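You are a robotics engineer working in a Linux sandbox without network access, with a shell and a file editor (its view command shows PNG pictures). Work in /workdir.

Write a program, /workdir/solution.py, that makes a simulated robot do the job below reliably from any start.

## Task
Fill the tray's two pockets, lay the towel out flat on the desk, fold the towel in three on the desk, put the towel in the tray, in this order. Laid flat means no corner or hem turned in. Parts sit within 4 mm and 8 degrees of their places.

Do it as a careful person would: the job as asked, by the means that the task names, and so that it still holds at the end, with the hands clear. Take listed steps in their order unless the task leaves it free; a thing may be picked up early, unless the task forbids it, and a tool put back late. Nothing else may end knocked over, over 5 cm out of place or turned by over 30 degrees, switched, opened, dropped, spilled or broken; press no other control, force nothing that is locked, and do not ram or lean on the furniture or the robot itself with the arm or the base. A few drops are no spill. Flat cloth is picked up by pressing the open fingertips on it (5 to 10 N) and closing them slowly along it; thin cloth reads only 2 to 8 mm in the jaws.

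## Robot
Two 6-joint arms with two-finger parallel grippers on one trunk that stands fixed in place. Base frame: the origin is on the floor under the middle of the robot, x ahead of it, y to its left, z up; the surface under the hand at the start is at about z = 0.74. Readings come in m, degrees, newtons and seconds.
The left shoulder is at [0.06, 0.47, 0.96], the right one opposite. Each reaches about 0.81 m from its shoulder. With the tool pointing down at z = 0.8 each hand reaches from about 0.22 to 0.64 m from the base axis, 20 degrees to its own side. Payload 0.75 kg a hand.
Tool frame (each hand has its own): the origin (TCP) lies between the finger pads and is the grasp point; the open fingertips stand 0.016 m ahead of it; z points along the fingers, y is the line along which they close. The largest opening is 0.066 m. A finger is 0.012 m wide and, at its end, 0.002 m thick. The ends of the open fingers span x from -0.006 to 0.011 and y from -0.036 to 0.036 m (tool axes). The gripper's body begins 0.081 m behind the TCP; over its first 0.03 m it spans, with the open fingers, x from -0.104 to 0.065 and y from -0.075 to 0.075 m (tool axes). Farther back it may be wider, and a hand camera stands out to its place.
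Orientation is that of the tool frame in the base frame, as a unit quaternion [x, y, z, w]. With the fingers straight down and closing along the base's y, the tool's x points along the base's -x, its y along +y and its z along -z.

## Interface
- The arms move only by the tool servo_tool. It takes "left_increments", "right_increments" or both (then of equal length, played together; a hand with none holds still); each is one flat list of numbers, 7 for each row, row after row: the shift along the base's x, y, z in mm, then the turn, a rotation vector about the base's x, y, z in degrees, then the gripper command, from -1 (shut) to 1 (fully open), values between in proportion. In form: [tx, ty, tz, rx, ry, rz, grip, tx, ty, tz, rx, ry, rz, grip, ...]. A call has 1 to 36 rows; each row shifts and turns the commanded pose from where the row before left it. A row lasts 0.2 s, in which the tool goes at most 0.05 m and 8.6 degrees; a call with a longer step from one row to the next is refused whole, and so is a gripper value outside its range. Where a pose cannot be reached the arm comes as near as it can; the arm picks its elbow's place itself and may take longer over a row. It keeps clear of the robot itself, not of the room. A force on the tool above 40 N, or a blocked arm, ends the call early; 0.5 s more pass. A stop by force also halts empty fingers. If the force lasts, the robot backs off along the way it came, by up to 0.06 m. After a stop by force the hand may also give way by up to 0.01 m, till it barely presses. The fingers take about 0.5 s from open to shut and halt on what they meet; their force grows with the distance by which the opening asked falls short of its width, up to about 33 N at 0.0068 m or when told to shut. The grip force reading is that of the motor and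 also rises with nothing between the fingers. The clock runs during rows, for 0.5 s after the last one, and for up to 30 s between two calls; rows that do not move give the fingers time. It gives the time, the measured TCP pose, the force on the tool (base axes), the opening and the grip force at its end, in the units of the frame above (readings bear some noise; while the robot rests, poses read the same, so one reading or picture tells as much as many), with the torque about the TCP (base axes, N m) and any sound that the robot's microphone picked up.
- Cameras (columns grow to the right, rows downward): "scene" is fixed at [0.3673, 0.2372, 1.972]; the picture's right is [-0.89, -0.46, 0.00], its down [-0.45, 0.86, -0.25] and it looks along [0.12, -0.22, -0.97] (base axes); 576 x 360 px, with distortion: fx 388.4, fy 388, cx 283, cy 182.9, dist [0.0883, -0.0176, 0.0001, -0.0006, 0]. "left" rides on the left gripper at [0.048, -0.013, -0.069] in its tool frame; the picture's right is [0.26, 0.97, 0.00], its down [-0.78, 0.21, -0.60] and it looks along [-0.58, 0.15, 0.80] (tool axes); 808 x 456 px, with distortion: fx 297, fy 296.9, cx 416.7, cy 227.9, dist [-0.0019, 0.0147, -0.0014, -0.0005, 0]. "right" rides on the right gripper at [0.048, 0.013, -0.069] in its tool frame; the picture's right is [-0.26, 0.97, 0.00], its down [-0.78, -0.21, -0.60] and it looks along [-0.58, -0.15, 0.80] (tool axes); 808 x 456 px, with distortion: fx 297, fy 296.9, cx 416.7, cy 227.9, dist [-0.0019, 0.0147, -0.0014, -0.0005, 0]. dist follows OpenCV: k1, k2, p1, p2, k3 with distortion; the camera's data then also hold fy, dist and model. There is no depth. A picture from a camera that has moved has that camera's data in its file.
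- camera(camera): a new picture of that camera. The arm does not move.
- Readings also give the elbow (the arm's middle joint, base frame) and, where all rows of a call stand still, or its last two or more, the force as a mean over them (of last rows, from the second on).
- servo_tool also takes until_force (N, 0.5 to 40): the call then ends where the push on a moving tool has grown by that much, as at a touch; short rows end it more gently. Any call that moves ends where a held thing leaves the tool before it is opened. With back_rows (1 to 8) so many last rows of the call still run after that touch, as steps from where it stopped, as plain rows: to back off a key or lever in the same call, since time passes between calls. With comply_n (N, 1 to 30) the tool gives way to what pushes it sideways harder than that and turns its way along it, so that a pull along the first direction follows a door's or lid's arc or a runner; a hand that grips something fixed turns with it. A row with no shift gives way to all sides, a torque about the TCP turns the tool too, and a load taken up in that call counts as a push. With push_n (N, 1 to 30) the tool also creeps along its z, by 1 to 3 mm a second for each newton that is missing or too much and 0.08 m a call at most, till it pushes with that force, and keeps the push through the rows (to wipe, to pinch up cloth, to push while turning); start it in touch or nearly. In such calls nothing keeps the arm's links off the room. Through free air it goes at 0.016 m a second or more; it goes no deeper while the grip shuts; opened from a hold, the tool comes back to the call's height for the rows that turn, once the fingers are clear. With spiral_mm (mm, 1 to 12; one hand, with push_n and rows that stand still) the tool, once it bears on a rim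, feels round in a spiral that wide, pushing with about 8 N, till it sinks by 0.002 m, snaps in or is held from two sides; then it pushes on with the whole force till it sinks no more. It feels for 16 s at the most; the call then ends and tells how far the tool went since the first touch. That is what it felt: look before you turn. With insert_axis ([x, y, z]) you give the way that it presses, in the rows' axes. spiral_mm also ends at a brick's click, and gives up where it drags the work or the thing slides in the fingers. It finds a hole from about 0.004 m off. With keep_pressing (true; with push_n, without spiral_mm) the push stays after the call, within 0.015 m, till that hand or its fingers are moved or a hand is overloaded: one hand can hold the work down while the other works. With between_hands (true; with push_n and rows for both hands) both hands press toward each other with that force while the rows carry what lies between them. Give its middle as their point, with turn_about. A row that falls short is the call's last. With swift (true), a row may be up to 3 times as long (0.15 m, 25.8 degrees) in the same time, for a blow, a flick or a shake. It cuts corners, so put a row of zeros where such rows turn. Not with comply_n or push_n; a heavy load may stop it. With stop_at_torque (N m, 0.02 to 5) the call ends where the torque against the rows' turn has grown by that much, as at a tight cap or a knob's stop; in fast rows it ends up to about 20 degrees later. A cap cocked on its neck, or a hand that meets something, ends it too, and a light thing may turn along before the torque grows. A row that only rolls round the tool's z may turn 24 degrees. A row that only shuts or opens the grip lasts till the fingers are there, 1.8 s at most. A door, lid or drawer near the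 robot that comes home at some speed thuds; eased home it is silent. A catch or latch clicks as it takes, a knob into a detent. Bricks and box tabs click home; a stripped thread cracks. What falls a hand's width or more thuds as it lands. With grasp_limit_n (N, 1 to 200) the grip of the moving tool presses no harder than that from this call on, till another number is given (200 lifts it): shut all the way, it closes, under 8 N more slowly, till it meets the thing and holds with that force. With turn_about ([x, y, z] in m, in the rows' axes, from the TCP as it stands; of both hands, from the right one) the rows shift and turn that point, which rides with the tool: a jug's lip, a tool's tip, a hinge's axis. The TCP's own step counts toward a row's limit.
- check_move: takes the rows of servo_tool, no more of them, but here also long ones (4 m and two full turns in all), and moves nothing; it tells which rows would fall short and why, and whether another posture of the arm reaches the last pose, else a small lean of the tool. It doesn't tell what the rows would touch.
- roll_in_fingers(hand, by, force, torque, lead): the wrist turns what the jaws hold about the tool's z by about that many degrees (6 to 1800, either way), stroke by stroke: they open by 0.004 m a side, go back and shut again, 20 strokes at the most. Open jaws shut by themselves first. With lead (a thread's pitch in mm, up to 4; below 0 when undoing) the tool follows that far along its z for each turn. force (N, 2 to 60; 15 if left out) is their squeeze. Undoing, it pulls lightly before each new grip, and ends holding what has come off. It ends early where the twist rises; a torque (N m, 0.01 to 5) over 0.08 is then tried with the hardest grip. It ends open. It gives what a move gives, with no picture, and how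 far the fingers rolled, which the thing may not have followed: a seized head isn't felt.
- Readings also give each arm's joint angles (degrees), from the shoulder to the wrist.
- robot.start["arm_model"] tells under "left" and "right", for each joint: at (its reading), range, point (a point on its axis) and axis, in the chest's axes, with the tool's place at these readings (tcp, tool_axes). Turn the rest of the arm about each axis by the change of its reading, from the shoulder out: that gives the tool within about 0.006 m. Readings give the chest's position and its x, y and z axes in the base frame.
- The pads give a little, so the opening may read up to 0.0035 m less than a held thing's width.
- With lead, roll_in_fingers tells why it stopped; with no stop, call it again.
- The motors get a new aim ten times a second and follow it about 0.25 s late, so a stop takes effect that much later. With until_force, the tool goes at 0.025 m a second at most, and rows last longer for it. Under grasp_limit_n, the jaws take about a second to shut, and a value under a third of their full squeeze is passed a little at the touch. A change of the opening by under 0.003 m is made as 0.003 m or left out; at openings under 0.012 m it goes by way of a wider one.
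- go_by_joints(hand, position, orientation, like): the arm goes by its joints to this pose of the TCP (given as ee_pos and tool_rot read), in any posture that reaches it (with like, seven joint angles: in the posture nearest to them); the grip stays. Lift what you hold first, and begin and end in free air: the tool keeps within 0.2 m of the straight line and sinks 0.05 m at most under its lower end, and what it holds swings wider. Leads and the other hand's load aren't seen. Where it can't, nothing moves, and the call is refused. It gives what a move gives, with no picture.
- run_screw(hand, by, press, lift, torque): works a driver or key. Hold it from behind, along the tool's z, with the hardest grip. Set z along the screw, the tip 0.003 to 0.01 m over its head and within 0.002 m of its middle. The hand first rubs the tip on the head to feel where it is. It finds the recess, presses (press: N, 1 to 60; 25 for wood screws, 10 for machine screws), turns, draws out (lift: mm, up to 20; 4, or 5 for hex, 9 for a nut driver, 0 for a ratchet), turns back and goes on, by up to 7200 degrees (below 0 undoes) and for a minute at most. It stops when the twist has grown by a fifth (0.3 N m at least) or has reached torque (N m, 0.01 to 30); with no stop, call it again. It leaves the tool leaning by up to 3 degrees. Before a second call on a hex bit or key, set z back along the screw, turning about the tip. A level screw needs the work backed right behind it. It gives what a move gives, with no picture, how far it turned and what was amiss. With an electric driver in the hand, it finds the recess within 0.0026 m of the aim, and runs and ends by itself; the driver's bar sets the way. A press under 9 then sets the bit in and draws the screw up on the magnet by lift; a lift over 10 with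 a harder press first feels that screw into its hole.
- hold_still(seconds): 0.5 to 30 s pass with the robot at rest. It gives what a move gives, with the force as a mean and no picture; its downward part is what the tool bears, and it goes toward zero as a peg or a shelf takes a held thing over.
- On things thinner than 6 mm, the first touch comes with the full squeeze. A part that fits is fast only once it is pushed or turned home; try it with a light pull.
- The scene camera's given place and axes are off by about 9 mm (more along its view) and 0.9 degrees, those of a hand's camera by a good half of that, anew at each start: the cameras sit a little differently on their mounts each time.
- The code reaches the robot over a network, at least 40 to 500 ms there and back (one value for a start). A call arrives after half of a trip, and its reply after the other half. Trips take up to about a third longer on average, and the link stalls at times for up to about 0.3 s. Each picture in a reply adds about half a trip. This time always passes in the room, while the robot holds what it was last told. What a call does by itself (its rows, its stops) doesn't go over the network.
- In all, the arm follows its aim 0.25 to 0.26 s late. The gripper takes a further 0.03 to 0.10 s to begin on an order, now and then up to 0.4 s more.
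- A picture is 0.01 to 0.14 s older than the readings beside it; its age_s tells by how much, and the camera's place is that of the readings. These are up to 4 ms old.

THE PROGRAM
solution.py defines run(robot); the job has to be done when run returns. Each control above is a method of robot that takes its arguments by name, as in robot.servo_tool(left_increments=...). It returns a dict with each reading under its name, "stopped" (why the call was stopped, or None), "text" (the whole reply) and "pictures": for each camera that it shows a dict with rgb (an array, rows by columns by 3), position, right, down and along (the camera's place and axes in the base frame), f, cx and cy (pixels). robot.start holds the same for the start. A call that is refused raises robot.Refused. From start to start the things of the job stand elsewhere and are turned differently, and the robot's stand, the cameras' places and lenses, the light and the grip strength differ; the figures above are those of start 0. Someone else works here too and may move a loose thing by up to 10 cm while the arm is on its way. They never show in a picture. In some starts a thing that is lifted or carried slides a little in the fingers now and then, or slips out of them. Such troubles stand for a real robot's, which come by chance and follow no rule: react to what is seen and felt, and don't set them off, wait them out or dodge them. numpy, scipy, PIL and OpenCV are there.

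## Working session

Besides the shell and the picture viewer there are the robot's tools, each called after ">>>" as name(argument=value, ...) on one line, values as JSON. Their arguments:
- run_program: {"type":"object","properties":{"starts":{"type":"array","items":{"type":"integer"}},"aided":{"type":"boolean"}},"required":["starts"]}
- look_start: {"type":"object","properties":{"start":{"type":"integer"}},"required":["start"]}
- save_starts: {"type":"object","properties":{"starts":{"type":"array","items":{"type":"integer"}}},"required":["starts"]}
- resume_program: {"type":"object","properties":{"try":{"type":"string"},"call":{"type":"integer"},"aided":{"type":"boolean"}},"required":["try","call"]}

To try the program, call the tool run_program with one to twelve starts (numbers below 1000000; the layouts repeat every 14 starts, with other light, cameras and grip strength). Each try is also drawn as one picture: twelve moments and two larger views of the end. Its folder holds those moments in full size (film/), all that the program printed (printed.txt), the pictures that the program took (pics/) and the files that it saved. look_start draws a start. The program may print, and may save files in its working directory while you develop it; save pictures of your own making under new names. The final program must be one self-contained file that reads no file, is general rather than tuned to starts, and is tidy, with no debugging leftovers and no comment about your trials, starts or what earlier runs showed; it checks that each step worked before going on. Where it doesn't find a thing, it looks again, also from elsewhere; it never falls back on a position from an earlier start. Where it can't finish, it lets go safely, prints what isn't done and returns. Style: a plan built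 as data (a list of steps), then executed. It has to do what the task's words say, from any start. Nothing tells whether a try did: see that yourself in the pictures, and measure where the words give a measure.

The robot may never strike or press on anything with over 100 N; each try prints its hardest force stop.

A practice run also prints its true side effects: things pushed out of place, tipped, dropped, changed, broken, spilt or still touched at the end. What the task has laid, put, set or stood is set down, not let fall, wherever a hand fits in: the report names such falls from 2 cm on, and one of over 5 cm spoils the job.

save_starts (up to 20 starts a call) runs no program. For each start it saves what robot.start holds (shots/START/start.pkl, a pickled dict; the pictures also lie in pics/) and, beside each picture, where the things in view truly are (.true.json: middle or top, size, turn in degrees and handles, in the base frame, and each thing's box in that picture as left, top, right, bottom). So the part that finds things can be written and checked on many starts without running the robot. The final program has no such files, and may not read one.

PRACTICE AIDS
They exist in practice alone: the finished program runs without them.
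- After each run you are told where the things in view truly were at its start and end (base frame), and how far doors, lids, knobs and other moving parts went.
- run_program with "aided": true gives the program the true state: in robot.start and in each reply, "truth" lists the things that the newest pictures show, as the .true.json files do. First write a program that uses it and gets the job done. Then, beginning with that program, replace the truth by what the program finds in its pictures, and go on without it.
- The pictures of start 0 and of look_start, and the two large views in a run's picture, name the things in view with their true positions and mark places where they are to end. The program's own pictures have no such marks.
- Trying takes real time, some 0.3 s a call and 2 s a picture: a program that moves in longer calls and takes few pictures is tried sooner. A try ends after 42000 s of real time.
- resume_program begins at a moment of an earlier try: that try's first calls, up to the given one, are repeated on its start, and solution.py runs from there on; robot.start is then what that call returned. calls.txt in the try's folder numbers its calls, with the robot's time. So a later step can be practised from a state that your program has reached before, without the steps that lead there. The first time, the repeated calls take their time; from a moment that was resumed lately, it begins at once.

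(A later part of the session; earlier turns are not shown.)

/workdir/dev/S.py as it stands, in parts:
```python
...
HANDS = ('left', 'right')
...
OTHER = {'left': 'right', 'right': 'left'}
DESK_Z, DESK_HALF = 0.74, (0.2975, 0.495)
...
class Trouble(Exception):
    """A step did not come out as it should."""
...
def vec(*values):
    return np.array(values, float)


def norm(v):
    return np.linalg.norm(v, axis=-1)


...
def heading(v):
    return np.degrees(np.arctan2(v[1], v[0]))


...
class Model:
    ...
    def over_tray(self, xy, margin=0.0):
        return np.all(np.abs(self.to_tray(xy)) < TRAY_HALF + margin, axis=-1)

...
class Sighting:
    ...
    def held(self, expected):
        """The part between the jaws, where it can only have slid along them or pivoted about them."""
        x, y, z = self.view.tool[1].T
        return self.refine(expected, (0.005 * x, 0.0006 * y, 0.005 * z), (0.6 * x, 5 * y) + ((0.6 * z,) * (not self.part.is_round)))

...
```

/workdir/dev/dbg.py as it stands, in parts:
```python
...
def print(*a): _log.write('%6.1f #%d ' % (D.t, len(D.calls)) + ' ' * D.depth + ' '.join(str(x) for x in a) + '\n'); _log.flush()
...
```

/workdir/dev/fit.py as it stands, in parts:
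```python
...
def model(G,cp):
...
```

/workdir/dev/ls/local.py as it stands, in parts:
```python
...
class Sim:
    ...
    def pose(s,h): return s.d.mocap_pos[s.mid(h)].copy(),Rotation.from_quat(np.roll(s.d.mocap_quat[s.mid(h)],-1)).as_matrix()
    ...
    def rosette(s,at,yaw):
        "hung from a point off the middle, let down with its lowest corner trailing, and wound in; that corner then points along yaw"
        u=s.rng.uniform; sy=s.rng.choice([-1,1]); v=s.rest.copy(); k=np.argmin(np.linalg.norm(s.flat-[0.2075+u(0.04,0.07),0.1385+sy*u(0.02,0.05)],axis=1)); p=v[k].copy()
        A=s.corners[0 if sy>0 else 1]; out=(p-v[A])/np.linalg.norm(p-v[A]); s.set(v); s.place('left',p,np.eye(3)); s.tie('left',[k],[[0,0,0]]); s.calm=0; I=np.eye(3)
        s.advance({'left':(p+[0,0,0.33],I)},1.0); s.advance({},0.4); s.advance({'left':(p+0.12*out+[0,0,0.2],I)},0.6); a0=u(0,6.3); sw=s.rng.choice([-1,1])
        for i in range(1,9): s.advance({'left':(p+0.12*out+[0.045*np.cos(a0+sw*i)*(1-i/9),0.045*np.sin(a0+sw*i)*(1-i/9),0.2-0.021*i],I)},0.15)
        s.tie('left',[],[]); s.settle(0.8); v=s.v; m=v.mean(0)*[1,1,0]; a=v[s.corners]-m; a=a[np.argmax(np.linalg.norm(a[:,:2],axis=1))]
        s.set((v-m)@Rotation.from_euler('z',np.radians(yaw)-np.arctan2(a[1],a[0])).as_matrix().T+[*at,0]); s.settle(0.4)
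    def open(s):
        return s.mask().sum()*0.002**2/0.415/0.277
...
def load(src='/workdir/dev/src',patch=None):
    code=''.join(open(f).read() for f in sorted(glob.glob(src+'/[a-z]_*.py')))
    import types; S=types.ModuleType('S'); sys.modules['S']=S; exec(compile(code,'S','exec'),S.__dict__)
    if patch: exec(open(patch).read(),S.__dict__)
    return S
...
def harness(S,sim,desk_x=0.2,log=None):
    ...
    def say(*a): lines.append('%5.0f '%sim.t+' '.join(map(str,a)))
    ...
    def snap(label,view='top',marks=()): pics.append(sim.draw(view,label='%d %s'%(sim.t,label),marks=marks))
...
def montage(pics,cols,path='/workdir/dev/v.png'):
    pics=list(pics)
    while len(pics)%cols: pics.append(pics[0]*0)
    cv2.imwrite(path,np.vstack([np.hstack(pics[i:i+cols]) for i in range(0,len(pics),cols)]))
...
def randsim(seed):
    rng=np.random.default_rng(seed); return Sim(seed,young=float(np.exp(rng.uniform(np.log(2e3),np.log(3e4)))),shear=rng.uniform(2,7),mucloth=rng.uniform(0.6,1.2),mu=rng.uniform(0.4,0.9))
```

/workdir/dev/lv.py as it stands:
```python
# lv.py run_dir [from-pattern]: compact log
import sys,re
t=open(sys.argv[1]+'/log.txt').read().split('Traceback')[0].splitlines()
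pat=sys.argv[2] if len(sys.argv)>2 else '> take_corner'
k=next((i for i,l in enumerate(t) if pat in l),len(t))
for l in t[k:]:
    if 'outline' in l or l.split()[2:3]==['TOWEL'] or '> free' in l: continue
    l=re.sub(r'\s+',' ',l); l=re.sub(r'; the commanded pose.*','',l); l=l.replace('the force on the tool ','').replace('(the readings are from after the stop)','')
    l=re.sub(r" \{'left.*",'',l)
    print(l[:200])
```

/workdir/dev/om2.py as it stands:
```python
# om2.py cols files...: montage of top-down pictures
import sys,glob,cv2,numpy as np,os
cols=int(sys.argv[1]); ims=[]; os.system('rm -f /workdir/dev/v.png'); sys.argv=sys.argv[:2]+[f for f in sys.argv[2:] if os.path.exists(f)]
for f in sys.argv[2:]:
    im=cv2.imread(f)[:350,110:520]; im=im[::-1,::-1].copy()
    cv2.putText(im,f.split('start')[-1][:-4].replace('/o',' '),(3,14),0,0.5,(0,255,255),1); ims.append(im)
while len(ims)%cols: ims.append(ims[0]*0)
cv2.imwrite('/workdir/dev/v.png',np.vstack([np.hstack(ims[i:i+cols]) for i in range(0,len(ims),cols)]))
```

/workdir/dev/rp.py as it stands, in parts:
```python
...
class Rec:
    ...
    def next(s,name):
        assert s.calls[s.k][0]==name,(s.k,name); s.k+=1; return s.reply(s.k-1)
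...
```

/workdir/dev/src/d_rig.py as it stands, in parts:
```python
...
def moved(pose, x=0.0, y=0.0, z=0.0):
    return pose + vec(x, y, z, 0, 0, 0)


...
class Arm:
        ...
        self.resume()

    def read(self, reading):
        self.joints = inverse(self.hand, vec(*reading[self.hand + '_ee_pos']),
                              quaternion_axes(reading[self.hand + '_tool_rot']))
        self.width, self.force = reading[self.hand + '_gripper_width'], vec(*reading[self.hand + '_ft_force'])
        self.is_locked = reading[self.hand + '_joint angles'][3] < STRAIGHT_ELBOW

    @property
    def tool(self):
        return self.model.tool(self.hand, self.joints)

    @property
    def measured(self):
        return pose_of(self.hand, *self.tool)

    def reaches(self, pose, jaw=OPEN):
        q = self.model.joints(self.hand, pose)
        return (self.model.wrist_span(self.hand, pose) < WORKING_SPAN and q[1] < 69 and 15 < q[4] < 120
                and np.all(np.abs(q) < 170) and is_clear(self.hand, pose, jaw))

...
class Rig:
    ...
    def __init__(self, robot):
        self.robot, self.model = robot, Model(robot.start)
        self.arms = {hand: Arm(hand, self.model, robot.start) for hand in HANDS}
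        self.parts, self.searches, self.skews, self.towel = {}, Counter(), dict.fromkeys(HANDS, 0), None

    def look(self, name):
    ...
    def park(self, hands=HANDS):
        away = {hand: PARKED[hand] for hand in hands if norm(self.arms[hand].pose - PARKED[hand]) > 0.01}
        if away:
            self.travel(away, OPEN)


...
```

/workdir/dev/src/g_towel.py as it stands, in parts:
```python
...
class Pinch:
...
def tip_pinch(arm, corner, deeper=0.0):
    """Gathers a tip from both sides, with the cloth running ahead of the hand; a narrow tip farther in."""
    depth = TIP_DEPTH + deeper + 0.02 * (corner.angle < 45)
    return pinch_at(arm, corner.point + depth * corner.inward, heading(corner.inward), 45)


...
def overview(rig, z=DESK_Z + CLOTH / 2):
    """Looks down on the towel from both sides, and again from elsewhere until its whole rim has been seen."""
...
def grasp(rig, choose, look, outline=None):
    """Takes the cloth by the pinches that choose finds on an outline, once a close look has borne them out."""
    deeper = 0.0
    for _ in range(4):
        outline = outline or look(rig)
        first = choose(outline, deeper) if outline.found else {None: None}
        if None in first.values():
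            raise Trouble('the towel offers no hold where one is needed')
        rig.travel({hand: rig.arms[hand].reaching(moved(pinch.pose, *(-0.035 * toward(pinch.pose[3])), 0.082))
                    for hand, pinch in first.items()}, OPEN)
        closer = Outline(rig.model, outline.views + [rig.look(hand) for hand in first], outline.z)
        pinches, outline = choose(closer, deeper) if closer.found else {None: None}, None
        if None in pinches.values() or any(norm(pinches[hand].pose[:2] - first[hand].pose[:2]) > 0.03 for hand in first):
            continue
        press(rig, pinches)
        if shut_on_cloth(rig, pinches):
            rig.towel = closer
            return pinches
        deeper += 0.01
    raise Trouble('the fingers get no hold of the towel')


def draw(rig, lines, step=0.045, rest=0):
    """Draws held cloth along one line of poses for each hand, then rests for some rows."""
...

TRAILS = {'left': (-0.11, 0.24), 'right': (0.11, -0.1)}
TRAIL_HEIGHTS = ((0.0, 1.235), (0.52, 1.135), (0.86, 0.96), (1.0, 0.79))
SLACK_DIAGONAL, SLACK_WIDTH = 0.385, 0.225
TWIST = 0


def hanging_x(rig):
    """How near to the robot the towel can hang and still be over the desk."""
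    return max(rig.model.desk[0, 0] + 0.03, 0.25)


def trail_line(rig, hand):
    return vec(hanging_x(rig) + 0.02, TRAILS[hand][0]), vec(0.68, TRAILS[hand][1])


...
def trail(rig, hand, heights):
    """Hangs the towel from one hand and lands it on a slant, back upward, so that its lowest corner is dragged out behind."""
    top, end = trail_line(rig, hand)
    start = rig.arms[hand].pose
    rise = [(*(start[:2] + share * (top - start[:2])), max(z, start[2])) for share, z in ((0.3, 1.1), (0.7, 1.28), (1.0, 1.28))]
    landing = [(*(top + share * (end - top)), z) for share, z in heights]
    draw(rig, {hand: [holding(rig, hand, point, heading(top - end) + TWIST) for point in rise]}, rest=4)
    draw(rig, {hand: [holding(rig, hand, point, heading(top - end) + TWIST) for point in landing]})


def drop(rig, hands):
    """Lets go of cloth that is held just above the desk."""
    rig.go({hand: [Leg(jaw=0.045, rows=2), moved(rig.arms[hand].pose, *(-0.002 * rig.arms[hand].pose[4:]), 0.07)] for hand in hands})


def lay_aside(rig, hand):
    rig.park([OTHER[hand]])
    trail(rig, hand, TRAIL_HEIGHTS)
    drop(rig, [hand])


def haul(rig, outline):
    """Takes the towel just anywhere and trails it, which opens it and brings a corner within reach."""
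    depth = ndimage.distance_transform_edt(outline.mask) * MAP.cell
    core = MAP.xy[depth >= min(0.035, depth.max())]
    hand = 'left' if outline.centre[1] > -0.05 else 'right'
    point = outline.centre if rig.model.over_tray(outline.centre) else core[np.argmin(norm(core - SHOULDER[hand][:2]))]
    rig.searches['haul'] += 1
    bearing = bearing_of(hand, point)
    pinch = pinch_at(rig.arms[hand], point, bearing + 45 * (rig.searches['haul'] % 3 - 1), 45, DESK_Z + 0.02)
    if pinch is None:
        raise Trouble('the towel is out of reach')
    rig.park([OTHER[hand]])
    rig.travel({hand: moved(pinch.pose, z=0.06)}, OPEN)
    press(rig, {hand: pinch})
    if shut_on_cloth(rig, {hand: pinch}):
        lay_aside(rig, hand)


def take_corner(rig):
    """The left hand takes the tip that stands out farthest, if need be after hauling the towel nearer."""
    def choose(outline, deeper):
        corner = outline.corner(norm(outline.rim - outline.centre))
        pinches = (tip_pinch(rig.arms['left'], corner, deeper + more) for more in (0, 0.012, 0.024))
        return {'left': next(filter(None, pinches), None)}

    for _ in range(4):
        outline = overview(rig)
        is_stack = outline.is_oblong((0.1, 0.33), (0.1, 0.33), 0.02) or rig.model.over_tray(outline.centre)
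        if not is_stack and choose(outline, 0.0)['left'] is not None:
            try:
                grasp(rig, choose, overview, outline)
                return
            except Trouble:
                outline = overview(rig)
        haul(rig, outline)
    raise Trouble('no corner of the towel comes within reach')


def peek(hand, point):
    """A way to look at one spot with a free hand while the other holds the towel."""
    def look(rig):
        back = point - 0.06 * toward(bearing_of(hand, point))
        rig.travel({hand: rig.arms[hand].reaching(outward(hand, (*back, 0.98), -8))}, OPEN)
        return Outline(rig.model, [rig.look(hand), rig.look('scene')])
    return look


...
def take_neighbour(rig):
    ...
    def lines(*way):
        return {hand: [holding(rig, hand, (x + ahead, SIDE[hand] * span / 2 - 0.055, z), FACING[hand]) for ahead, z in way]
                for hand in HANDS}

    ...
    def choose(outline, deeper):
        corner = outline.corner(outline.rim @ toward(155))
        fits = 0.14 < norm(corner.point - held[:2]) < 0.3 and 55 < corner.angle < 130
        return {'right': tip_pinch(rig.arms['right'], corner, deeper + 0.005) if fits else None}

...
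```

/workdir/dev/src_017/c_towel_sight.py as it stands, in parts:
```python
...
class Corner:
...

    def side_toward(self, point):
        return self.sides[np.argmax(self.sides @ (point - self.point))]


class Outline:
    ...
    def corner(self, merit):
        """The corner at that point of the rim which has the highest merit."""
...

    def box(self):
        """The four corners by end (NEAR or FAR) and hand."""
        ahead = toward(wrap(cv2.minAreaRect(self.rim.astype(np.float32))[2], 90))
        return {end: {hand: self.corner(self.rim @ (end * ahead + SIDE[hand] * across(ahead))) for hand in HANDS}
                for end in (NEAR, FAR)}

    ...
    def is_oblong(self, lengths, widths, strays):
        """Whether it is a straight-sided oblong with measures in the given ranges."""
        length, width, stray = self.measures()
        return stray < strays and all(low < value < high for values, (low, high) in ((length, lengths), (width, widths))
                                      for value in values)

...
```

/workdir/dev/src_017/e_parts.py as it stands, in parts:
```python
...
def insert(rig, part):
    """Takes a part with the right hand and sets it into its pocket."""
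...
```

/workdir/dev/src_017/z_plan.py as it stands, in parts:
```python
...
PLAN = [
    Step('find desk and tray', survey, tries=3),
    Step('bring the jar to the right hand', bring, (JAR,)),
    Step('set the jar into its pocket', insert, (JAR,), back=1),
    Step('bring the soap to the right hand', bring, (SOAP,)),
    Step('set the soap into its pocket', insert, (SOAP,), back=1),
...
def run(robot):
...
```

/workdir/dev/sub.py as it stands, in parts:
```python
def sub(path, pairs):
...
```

```bash
cd /workdir; python3 dev/lv.py runs/017_start59 '> spread' | cut -c1-260 | head -30;  python3 dev/lv.py runs/017_start66 '> spread' | cut -c1-260 | head -30; ls runs/017_start59 runs/017_start66 | tr '\n' ' '
```

```text
 254.1 #132 > spread 
 254.1 #132 > lay_away 0.139
 262.4 #135 < stretch = 0.147 asked 0.164 F [ 3.5 -5.9 4.2] [ 5.8 10.8 9. ] w 4.2 4.5 [0.0s]
 268.3 #137 > flatten 
 278.8 #145 pressed left [ 0.361 0.067 0.757 -80.235 8.659 -20.833] deeper 0.0 miss [-2.2 0.1 2.5] F [-8.3, 10.5, 14.5]
 278.8 #145 pressed right [ 0.366 -0.105 0.757 93.742 3.554 22.279] deeper 0.0 miss [-5.3 -3.5 3.9] F [-11.0, -15.1, 18.1]
 282.1 #146 shut True left w 7.4 right w 5.4 span 0.173
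 282.1 #146 > lay_away 0.171
 286.3 #147 < stretch = 0.160 asked 0.171 F [ 3.7 -4.7 3.2] [4.3 6.6 5.3] w 7.4 5.4 [0.0s]
 294.9 #153 Could not lay the towel flat: the towel offers no hold where one is needed.
 299.1 #155 > take_corner 
 309.9 #163 pressed left [ 0.327 -0.058 0.752 -134.53 -2.805 -2.852] deeper 4.0 miss [1.1 0.5 5. ] F [-4.5, 9.1, 8.3]
 319.1 #164 shut True left w 4.5 span 0.326
 319.1 #164 > take_tail 
 344.2 #174 pressed right [ 0.395 0.112 0.753 52.094 15.974 20.514] deeper 4.0 miss [0. 1.7 7.2] F [-7.6, -12.1, 8.2]
 348.6 #175 shut True right w 8.3 span 0.335
 348.6 #175 > take_neighbour 
 353.7 #177 held at
 363.4 #183 Could not take a neighbouring corner: the towel offers no hold where one is needed.
 365.6 #184 > lay_aside left
 383.4 #190 > take_corner 
 398.3 #199 pressed left [ 0.395 0.109 0.752 -134.607 0. 0. ] deeper 3.7 miss [-2.3 -0.3 5. ] F [-3.7, 4.6, 10.4]
 401.7 #200 shut True left w 4.2 span 0.320
 401.7 #200 > take_tail 
 427.6 #210 pressed right [ 0.348 0.059 0.752 84.689 0.555 5.974] deeper 4.0 miss [-0.5 -1.1 8. ] F [-5.3, -11.3, 11.2]
 437.3 #211 shut True right w 4.5 span 0.396
 437.3 #211 > take_neighbour 
 442.4 #213 held at
 452.0 #219 Could not take a neighbouring corner: the towel offers no hold where one is needed.
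 454.3 #220 > lay_aside left
 612.2 #289 > spread 
 612.2 #289 > lay_away 0.144
 621.5 #293 < stretch = 0.163 asked 0.186 F [ 4. -9.4 6.7] [ 5.1 10.3 6.2] w 3.6 4.2 [0.0s]
 627.5 #295 > flatten 
 630.0 #299 Could not lay the towel flat: the towel does not lie flat.
 633.8 #301 > take_corner 
 644.5 #309 pressed left [ 0.378 -0.041 0.753 4.213 7.978 0.588] deeper 3.2 miss [-0.6 2.6 3.8] F [-8.7, 14.9, 11.8]
 648.8 #310 shut True left w 3.6 span 0.323
 648.8 #310 > take_tail 
 652.6 #311 
runs/017_start59: calls.txt film film.png log.pkl log.txt o103_take_corner.png o105_take_corner.png o114_take_tail.png o116_take_tail.png o127_take_neighbour.png o129_take_neighbour.png o141_flatten.png o144_flatten.png o153_flatten.png o159_take_corner.png o161_take_corner.png o170_take_tail.png o172_take_tail.png o183_take_neighbour.png o194_take_corner.png o196_take_corner.png o206_take_tail.png o208_take_tail.png o219_take_neighbour.png o230_take_corner.png o232_take_corner.png o242_take_tail.png o244_take_tail.png o255_take_neighbour.png o266_take_corner.png o268_take_corner.png o277_take_tail.png o279_take_tail.png o290_take_neighbour.png o301_take_corner.png o303_take_corner.png pics printed.txt solution.py  runs/017_start66: calls.txt film film.png log.pkl log.txt o097_take_corner.png o099_take_corner.png o108_take_tail.png o110_take_tail.png o121_take_neighbour.png o132_take_corner.png o134_take_corner.png o143_take_tail.png o154_take_corner.png o156_take_corner.png o165_take_tail.png o167_take_tail.png o178_take_neighbour.png o189_take_corner.png o191_take_corner.png o200_take_tail.png o202_take_tail.png o213_take_neighbour.png o224_take_corner.png o226_take_corner.png o236_take_tail.png o238_take_tail.png o249_take_neighbour.png o260_take_corner.png o262_take_corner.png o271_take_tail.png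 o273_take_tail.png o284_take_neighbour.png o286_take_neighbour.png o299_flatten.png o305_take_corner.png o307_take_corner.png pics printed.txt solution.py 
```

```bash
cd /workdir; awk '/lies_in_tray/{f=1} f' runs/017_start63/log.txt | cut -c1-250 | head -30; ls runs/017_start63/o2*; python3 dev/om2.py 4 runs/017_start63/o20[37]* runs/017_start63/o22* runs/017_start63/o23*
```

```text
 388.9 #221  < lies_in_tray  = False rim [-0.132 -0.069] [0.161 0.1  ] TRUE [[-0.114, -0.072], [0.153, -0.06], [0.151, 0.09], [-0.125, 0.082]] [0.5s]
 388.9 #221 Could not lay the towel into the tray: the towel does not lie neatly within the tray.
 388.9 #221 > free_hands 
 391.9 #223 > check_folds 
 397.7 #227  outline ['left', 'right', 'scene'] area 0.35 c [ 0.411 -0.328] L [283. 263.] W [129. 144.] stray 11 guess 2 flat False corners (273,-262 a90 b4) (287,-405 a97 b5) (556,-262 a92 b1) (550,-391 a92 b6)
 397.7 #227      TOWEL open 0.38 top 0.775 [[0.537, -0.271, 0.755], [0.265, -0.276, 0.77], [0.281, -0.407, 0.749], [0.548, -0.395, 0.754]]
 397.7 #227 > stow 
 408.1 #230  < refit_tray  right = True tray [ 0.398 -0.331  0.096] desk [[ 0.155 -0.48 ]
 [ 0.75   0.51 ]] TRUE ([0.395, -0.335, 0.757], -90.0) [0.2s]
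 414.8 #232  outline ['left', 'right', 'scene', 'right'] area 0.38 c [ 0.416 -0.321] L [264. 263.] W [168. 164.] stray 30 guess 2 flat False corners (287,-241 a91 b10) (287,-405 a96 b5) (550,-223 a85 b3) (550,-391 a91 b2)
 414.8 #232      TOWEL open 0.38 top 0.775 [[0.537, -0.271, 0.755], [0.265, -0.276, 0.77], [0.281, -0.407, 0.749], [0.548, -0.395, 0.754]]
 419.6 #235  pressed right [ 0.541 -0.302  0.761 93.02  -2.996 -0.158] deeper 3.1 miss [-3.2 -0.   4.8] F [-5.0, -2.3, 12.4]
 422.6 #236  shut True right w 10.3 span 0.875
 427.8 #238  held at {'left': ([0.257, 0.478, 1.089], 0.0654), 'right': ([0.338, -0.147, 1.095], 0.0042)} TOWEL open 0.11 top 1.101 [[0.339, -0.171, 1.084], [0.36, -0.123, 0.817], [0.278, -0.206, 0.838], [0.267, -0.11, 1.089]]
 431.7 #240 Could not lay the towel into the tray: the folded towel does not hang from the hand.
 431.7 #240 > free_hands 
 432.8 #241  > lay_aside  right
 450.5 #247 > check_folds 
 454.1 #251  outline ['left', 'right', 'scene'] area 0.24 c [ 0.612 -0.151] L [123. 104.] W [209. 190.] stray 25 guess 4 flat False corners (508,-99 a81 b19) (613,-257 a150 b4) (617,-43 a100 b1) (713,-228 a83 b8)
 454.1 #251      TOWEL open 0.23 top 0.803 [[0.678, -0.235, 0.778], [0.588, -0.059, 0.752], [0.515, -0.162, 0.743], [0.56, -0.224, 0.779]]
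 454.1 #251 Could not see that the towel is folded in three: the folds are askew.
 454.1 #251 > free_hands 
 457.3 #253 > take_corner 
 459.1 #257  outline ['left', 'right', 'scene'] area 0.23 c [ 0.616 -0.151] L [127.  83.] W [202. 205.] stray 45 guess 2 flat False corners (508,-104 a80 b18) (660,-242 a145 b4) (620,-44 a99 b0) (736,-210 a48 b43)
 459.1 #257      TOWEL open 0.23 top 0.803 [[0.678, -0.235, 0.778], [0.588, -0.059, 0.752], [0.515, -0.162, 0.743], [0.56, -0.224, 0.779]]
 459.1 #257  > haul  
 474.5 #265   pressed right [ 0.578 -0.174  0.756 29.769  1.736  0.993] deeper 19.8 miss [ 0.3  1.  10.8] F [2.0, 2.2, 12.7]
 478.6 #266   shut True right w 15.6 span 0.795
 478.6 #266   > lay_aside  right
 493.4 #273  outline ['left', 'right', 'scene'] area 0.18 c [ 0.683 -0.173] L [135. 151.] W [139. 123.] stray 23 guess 2 flat False corners (633,-82 a82 b12) (590,-197 a94 b1) (754,-143 a120 b7) (718,-278 a68 b17)
runs/017_start63/o203_stow.png
runs/017_start63/o221_stow.png
runs/017_start63/o227_check_folds.png
runs/017_start63/o232_stow.png
runs/017_start63/o251_check_folds.png
runs/017_start63/o257_take_corner.png
runs/017_start63/o273_take_corner.png
runs/017_start63/o289_take_corner.png
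```

View /workdir/dev/v.png

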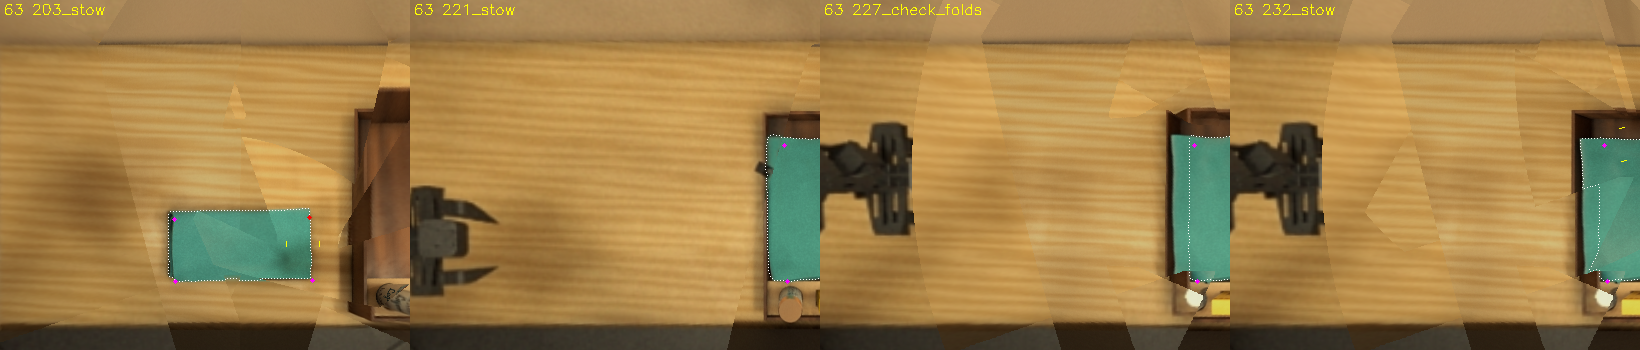

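```bash
cd /workdir; cat > /tmp/ed1.py <<'EOF'
import sys; sys.path.insert(0,'dev')
from sub import sub
sub('c_towel_sight.py',[
('''    def side_toward(self, point):''','''    @property
    def is_pointed(self):
        return 55 < self.angle < 115 and self.bluntness < 0.014

    def side_toward(self, point):'''),
('''    def box(self):''','''    def tips(self):
        """All corners that stand out from their surroundings."""
        reach = norm(self.rim - self.centre)
        peaks = np.flatnonzero(reach == ndimage.maximum_filter1d(reach, 41, mode='wrap'))
        return [self.corner(np.arange(len(reach)) == peak) for peak in peaks]

    def box(self):'''),
])
sub('d_rig.py',[
('''        self.parts, self.searches, self.skews, self.towel = {}, Counter(), dict.fromkeys(HANDS, 0), None
''','''        self.parts, self.searches = {}, Counter()
        self.towel, self.skews, self.let_go_at = None, dict.fromkeys(HANDS, 0), []
''')])
sub('g_towel.py',[
('''TRAILS = {'left': (-0.11, 0.24), 'right': (0.11, -0.1)}
''','''TRAIL_ENDS = {'left': vec(0.68, 0.24), 'right': vec(0.45, 0.1)}
'''),
('TWIST = 0\n',''),
('''    return vec(hanging_x(rig) + 0.02, TRAILS[hand][0]), vec(0.68, TRAILS[hand][1])''','''    return vec(hanging_x(rig) + 0.02, -0.11), TRAIL_ENDS[hand]'''),
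('''heading(top - end) + TWIST) for point in rise''','''heading(top - end)) for point in rise'''),
('''heading(top - end) + TWIST) for point in landing''','''heading(top - end)) for point in landing'''),
(('def lay_aside(','def haul('),'''def lay_aside(rig, hand):
    """Gives up a hold: cloth that hangs is trailed out first, so that it offers a corner again."""
    if rig.arms[hand].pose[2] > 1.0 or rig.searches['haul'] > len(rig.let_go_at):
        pass


'''),
])
EOF
grep -n "let_go_at" -r dev/src_017 | head; cat dev/sub.py; sed -n 1,60p dev/src/e_parts.py
```

```text
dev/src_017/d_rig.py:121:        self.parts, self.searches, self.towel, self.let_go_at = {}, Counter(), None, None
dev/src_017/g_towel.py:118:            rig.let_go_at = None
dev/src_017/g_towel.py:207:    rig.let_go_at = rig.arms[hand].pose[:2]
dev/src_017/g_towel.py:232:        origin = outline.centre if rig.let_go_at is None else rig.let_go_at
def sub(path, pairs):
    path='/workdir/dev/src/'+path if '/' not in path else path
    s=open(path).read()
    for a,b in pairs:
        if isinstance(a,tuple):
            assert s.count(a[0])==1,(path,a,s.count(a[0]))
            i=s.index(a[0]); j=s.index(a[1],i+1) if a[1] else len(s)
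            s=s[:i]+b+s[j:]
        else:
            assert s.count(a)==1,(path,a,s.count(a))
            s=s.replace(a,b)
    open(path,'w').write(s)


# ---------------------------------------------------------------- the parts

GRIP_MIDDLE = vec(0.0035, 0, 0)
CARRY_GAP = 0.012
HANDOVER_SPOTS = np.array([(0.30, 0.0), (0.36, -0.01), (0.30, -0.06), (0.30, 0.04), (0.38, 0.04)])
TIPPING_SPOTS = np.array([(0.40, -0.09), (0.36, -0.06), (0.44, -0.11)])
TIP_FROM, TIP_TO = 42.0, -48.0
SETTING_YAW = {JAR: 55.0, SOAP: 90.0}


def lookouts(model):
    """Pairs of poses from which the hands' cameras see the whole desk and the tray between them."""
    x, y, _ = model.tray
    return [(leaning((0.30, 0.30, 1.05), -10, -15), leaning((0.28, -0.12, 1.0), 30, -5)),
            (leaning((0.38, 0.42, 0.95), -100), leaning((x - 0.1, y - 0.03, 0.93), 90)),
            (leaning((0.42, 0.15, 0.97), -100), leaning((x - 0.02, y + 0.07, 0.95), -80)),
            (leaning((0.33, 0.18, 0.95), 60), leaning((x - 0.18, y, 0.95), 0))]


def sight(rig, part, view):
    """Where a view shows a part, be it on the desk, in its pocket or elsewhere in the tray; or None."""
    sighting = Sighting(part, view, rig.model)
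    placing = sighting.resting()
    if placing is None or rig.model.over_tray(placing.point, 0.03):
        placing = sighting.in_tray() if view.name in HANDS and rig.model.over_tray(view.camera.place, 0.07) else None
    if placing is not None:
        rig.parts[part] = placing
    return placing


def notice_others(rig, part, view):
    """Notes where the other part stands on the desk, so that the hands keep off it."""
    for other in {JAR, SOAP} - {part}:
        if other not in rig.parts or not rig.model.over_tray(rig.parts[other].point):
            placing = Sighting(other, view, rig.model).resting()
            if placing is not None and not rig.model.over_tray(placing.point, 0.03):
                rig.parts[other] = placing


def find(rig, part):
    """Looks for a part from one pair of lookouts after another, beginning elsewhere each time."""
    rig.parts.pop(part, None)
    rig.searches[part] += 1
    for poses in np.roll(lookouts(rig.model), 1 - rig.searches[part], axis=0):
        rig.travel(dict(zip(HANDS, poses)), OPEN)
        views = [rig.look(name) for name in (*HANDS, 'scene')]
        rig.towel = Outline(rig.model, views)
        if any(sight(rig, part, view) for view in views[:2]):
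            notice_others(rig, part, views[0])
            return
    rig.park()
    if not sight(rig, part, rig.look('scene')):
        raise Trouble(f'the {part.name} is not to be seen')


def obstacles(rig, part):
    """Points of everything else that stands on the desk."""
    rim = rig.model.from_tray(TRAY_HALF * np.mgrid[-1:1:21j, -1:1:11j].reshape(2, -1).T)
```

```bash
cd /workdir; cat > /tmp/ed1.py <<'EOF'
import sys; sys.path.insert(0,'dev')
from sub import sub
sub('c_towel_sight.py',[
('''    def side_toward(self, point):''','''    @property
    def is_pointed(self):
        return 55 < self.angle < 115 and self.bluntness < 0.014

    def side_toward(self, point):'''),
('''    def box(self):''','''    def tips(self):
        """All corners that stand out from their surroundings."""
        reach = norm(self.rim - self.centre)
        peaks = np.flatnonzero(reach == ndimage.maximum_filter1d(reach, 41, mode='wrap'))
        return [self.corner(np.arange(len(reach)) == peak) for peak in peaks]

    def box(self):'''),
])
sub('d_rig.py',[
('''        self.parts, self.searches, self.skews, self.towel = {}, Counter(), dict.fromkeys(HANDS, 0), None
''','''        self.parts, self.searches = {}, Counter()
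        self.towel, self.skews, self.let_go_at = None, dict.fromkeys(HANDS, 0), None
''')])
sub('g_towel.py',[
('''            rig.towel = closer
''','''            rig.towel, rig.let_go_at = closer, None
'''),
('''TRAILS = {'left': (-0.11, 0.24), 'right': (0.11, -0.1)}
''','''TRAIL_ENDS = {'left': vec(0.68, 0.24), 'right': vec(0.45, 0.1)}
'''),
('TWIST = 0\n',''),
('''    return vec(hanging_x(rig) + 0.02, TRAILS[hand][0]), vec(0.68, TRAILS[hand][1])''','''    return vec(hanging_x(rig) + 0.02, -0.11), TRAIL_ENDS[hand]'''),
('''heading(top - end) + TWIST) for point in rise''','''heading(top - end)) for point in rise'''),
('''heading(top - end) + TWIST) for point in landing''','''heading(top - end)) for point in landing'''),
(('def lay_aside(','def haul('),'''def put_down(rig, hand):
    pose = rig.arms[hand].pose
    draw(rig, {hand: [moved(pose, z=min(DESK_Z + 0.05 - pose[2], 0))]})
    drop(rig, [hand])
    rig.let_go_at = pose[:2]


def lay_aside(rig, hand):
    rig.park([OTHER[hand]])
    trail(rig, hand, TRAIL_HEIGHTS)
    put_down(rig, hand)


'''),
(('def take_corner(','def peek('),'''def take_corner(rig):
    """The left hand takes the tip that is most likely a corner; now and then it shakes the towel up beforehand."""
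    def promise(corner, outline):
        was_held = rig.let_go_at is not None and norm(corner.point - rig.let_go_at) < 0.09
        return norm(corner.point - outline.centre) + 0.04 * corner.is_pointed - was_held

    def choose(outline, deeper):
        corner = max(outline.tips(), key=lambda corner: promise(corner, outline))
        pinches = (tip_pinch(rig.arms['left'], corner, deeper + more) for more in (0, 0.012, 0.024))
        return {'left': next(filter(None, pinches), None)}

    rig.searches['corner'] += 1
    for number in range(5):
        outline = overview(rig)
        is_stuck = number == 0 and rig.searches['corner'] % 3 == 0
        is_stack = outline.is_oblong((0.1, 0.33), (0.1, 0.33), 0.02) or rig.model.over_tray(outline.centre)
        if not is_stuck and not is_stack and choose(outline, 0.0)['left'] is not None:
            try:
                grasp(rig, choose, overview, outline)
                return
            except Trouble:
                outline = overview(rig)
        haul(rig, outline)
    raise Trouble('no corner of the towel comes within reach')


'''),
('''        fits = 0.14 < norm(corner.point - held[:2]) < 0.3 and 55 < corner.angle < 130
''','''        fits = corner.point[0] < held[0] - 0.08 and norm(corner.point - held[:2]) < 0.3 and 50 < corner.angle < 130
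'''),
])
sub('z_plan.py',[
('''            lay_aside(rig, hand)
''','''            (lay_aside if rig.arms[hand].pose[2] > 1.0 else put_down)(rig, hand)
''')])
EOF
python3 /tmp/ed1.py
cat > dev/ls/t5.py <<'EOF'
# whole unfolding loop
from local import *
from multiprocessing import Pool
def job(seed):
    S=load(patch=sys.argv[2] if len(sys.argv)>2 else None)
    t=time.time(); sim=randsim(seed); sim.rosette((0.54,0.31),-10-seed*17%50)
    rig=harness(S,sim,desk_x=(0.15,0.2,0.25)[seed%3]); S.Rig=lambda r:rig; S.PLAN[:]=[s for s in S.PLAN if s.action.__name__ in('take_corner','take_tail','take_neighbour','spread','flatten')]
    S.print=rig.say; seq=[]
    class Over(Exception): pass
    def wrapf(f):
        def g(rig,*a):
            if sim.t>500: raise Over
            rig.stack.append(f.__name__); seq.append(f.__name__[5] if f.__name__[:4]=='take' else f.__name__[4].upper() if f.__name__[:3]=='lay' else f.__name__[0]); rig.say('>',f.__name__)
            try: return f(rig,*a)
            except S.Trouble: rig.snap('FAIL '+f.__name__); seq.append('! '); raise
            finally: rig.stack.pop()
        return g
    for s in S.PLAN: s.action=wrapf(s.action)
    for n in ('haul','lay_away','lay_toward'): setattr(S,n,wrapf(getattr(S,n)))
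    try: S.run(None)
    except Over: rig.say('OVER')
    ok='Done' in rig.lines[-1]; rig.snap('end')
    open('out/%d.txt'%seed,'w').write('\n'.join(rig.lines)+'\n'); montage([cv2.resize(p,None,fx=0.7,fy=0.7,interpolation=3) for p in rig.pics],8,'out/%d.png'%seed)
    print(seed,'OK ' if ok else 'BAD','t %.0f open %.2f'%(sim.t,sim.open()),''.join(seq),'real %.0f'%(time.time()-t),flush=True); return ok,sim.t
if __name__=='__main__':
    os.makedirs('out',exist_ok=True); r=np.array(Pool(2).map(job,eval(sys.argv[1]),1)); print('ok',r[:,0].mean(),'mean t',r[:,1].mean())
EOF
cd dev/ls; timeout 570 python3 t5.py "range(8)"
```

```text
1 OK  t 351 open 1.01 ct! ct! chtn! chtnsAfT real 246
0 BAD t 507 open 0.32 ct! ct! cht! ctnsAfTTTATTTA! ct real 353
```

```bash
cd /workdir/dev/ls; pgrep -af t5.py; ls -la out; cat out/0.txt | cut -c1-160 | head -80
```

```text
total 272
drwxr-xr-x 2 agent agent   4096 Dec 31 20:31 .
drwxr-xr-x 4 agent agent   4096 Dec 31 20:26 ..
-rw-r--r-- 1 agent agent 150880 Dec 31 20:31 0.png
-rw-r--r-- 1 agent agent   1570 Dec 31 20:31 0.txt
-rw-r--r-- 1 agent agent 106847 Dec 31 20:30 1.png
-rw-r--r-- 1 agent agent   1030 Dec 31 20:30 1.txt
    4 > take_corner
   19   holds (2, 23, 161) None limit 9.000
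   19 > take_tail
   39 Could not take the opposite corner: the towel offers no hold where one is needed.
   46 > take_corner
   61   holds (2, 23, 154) None limit 9.000
   61 > take_tail
   77 Could not take the opposite corner: the towel offers no hold where one is needed.
   84 > take_corner
   88 > haul
  103   holds (1, 32, 230) None limit 9.000
  136   holds (1, 163, 212) None limit 9.000
  136 > take_tail
  152 Could not take the opposite corner: the towel offers no hold where one is needed.
  160 > take_corner
  177   holds (3, 0, 51) None limit 9.000
  177 > take_tail
  209   holds (3, 0, 51) (1, 0, 51) limit 0.401
  209 > take_neighbour
  235   holds (3, 0, 51) (2, 23, 51) limit 0.212
  235 > spread
  235 > lay_away
  250 > flatten
  263   holds (0, 23, 32) (1, 23, 32) limit 0.235
  263 > lay_toward
  290   holds (0, 23, 32) (1, 23, 32) limit 0.235
  290 > lay_toward
  316   holds (0, 23, 32) (1, 23, 32) limit 0.235
  316 > lay_toward
  343   holds (0, 23, 32) (1, 23, 32) limit 0.235
  343 > lay_away
  366   holds (3, 23, 32) (2, 23, 32) limit 0.235
  366 > lay_toward
  392   holds (3, 23, 32) (2, 23, 32) limit 0.235
  392 > lay_toward
  419   holds (3, 0, 32) (2, 23, 32) limit 0.235
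  419 > lay_toward
  445   holds (3, 23, 32) (2, 23, 32) limit 0.235
  445 > lay_away
  458 Could not lay the towel flat: the towel does not lie flat.
  460 > take_corner
  476   holds (1, 23, 51) None limit 9.000
  476 > take_tail
  507   holds (1, 23, 51) (3, 32, 51) limit 0.401
  507 OVER
```

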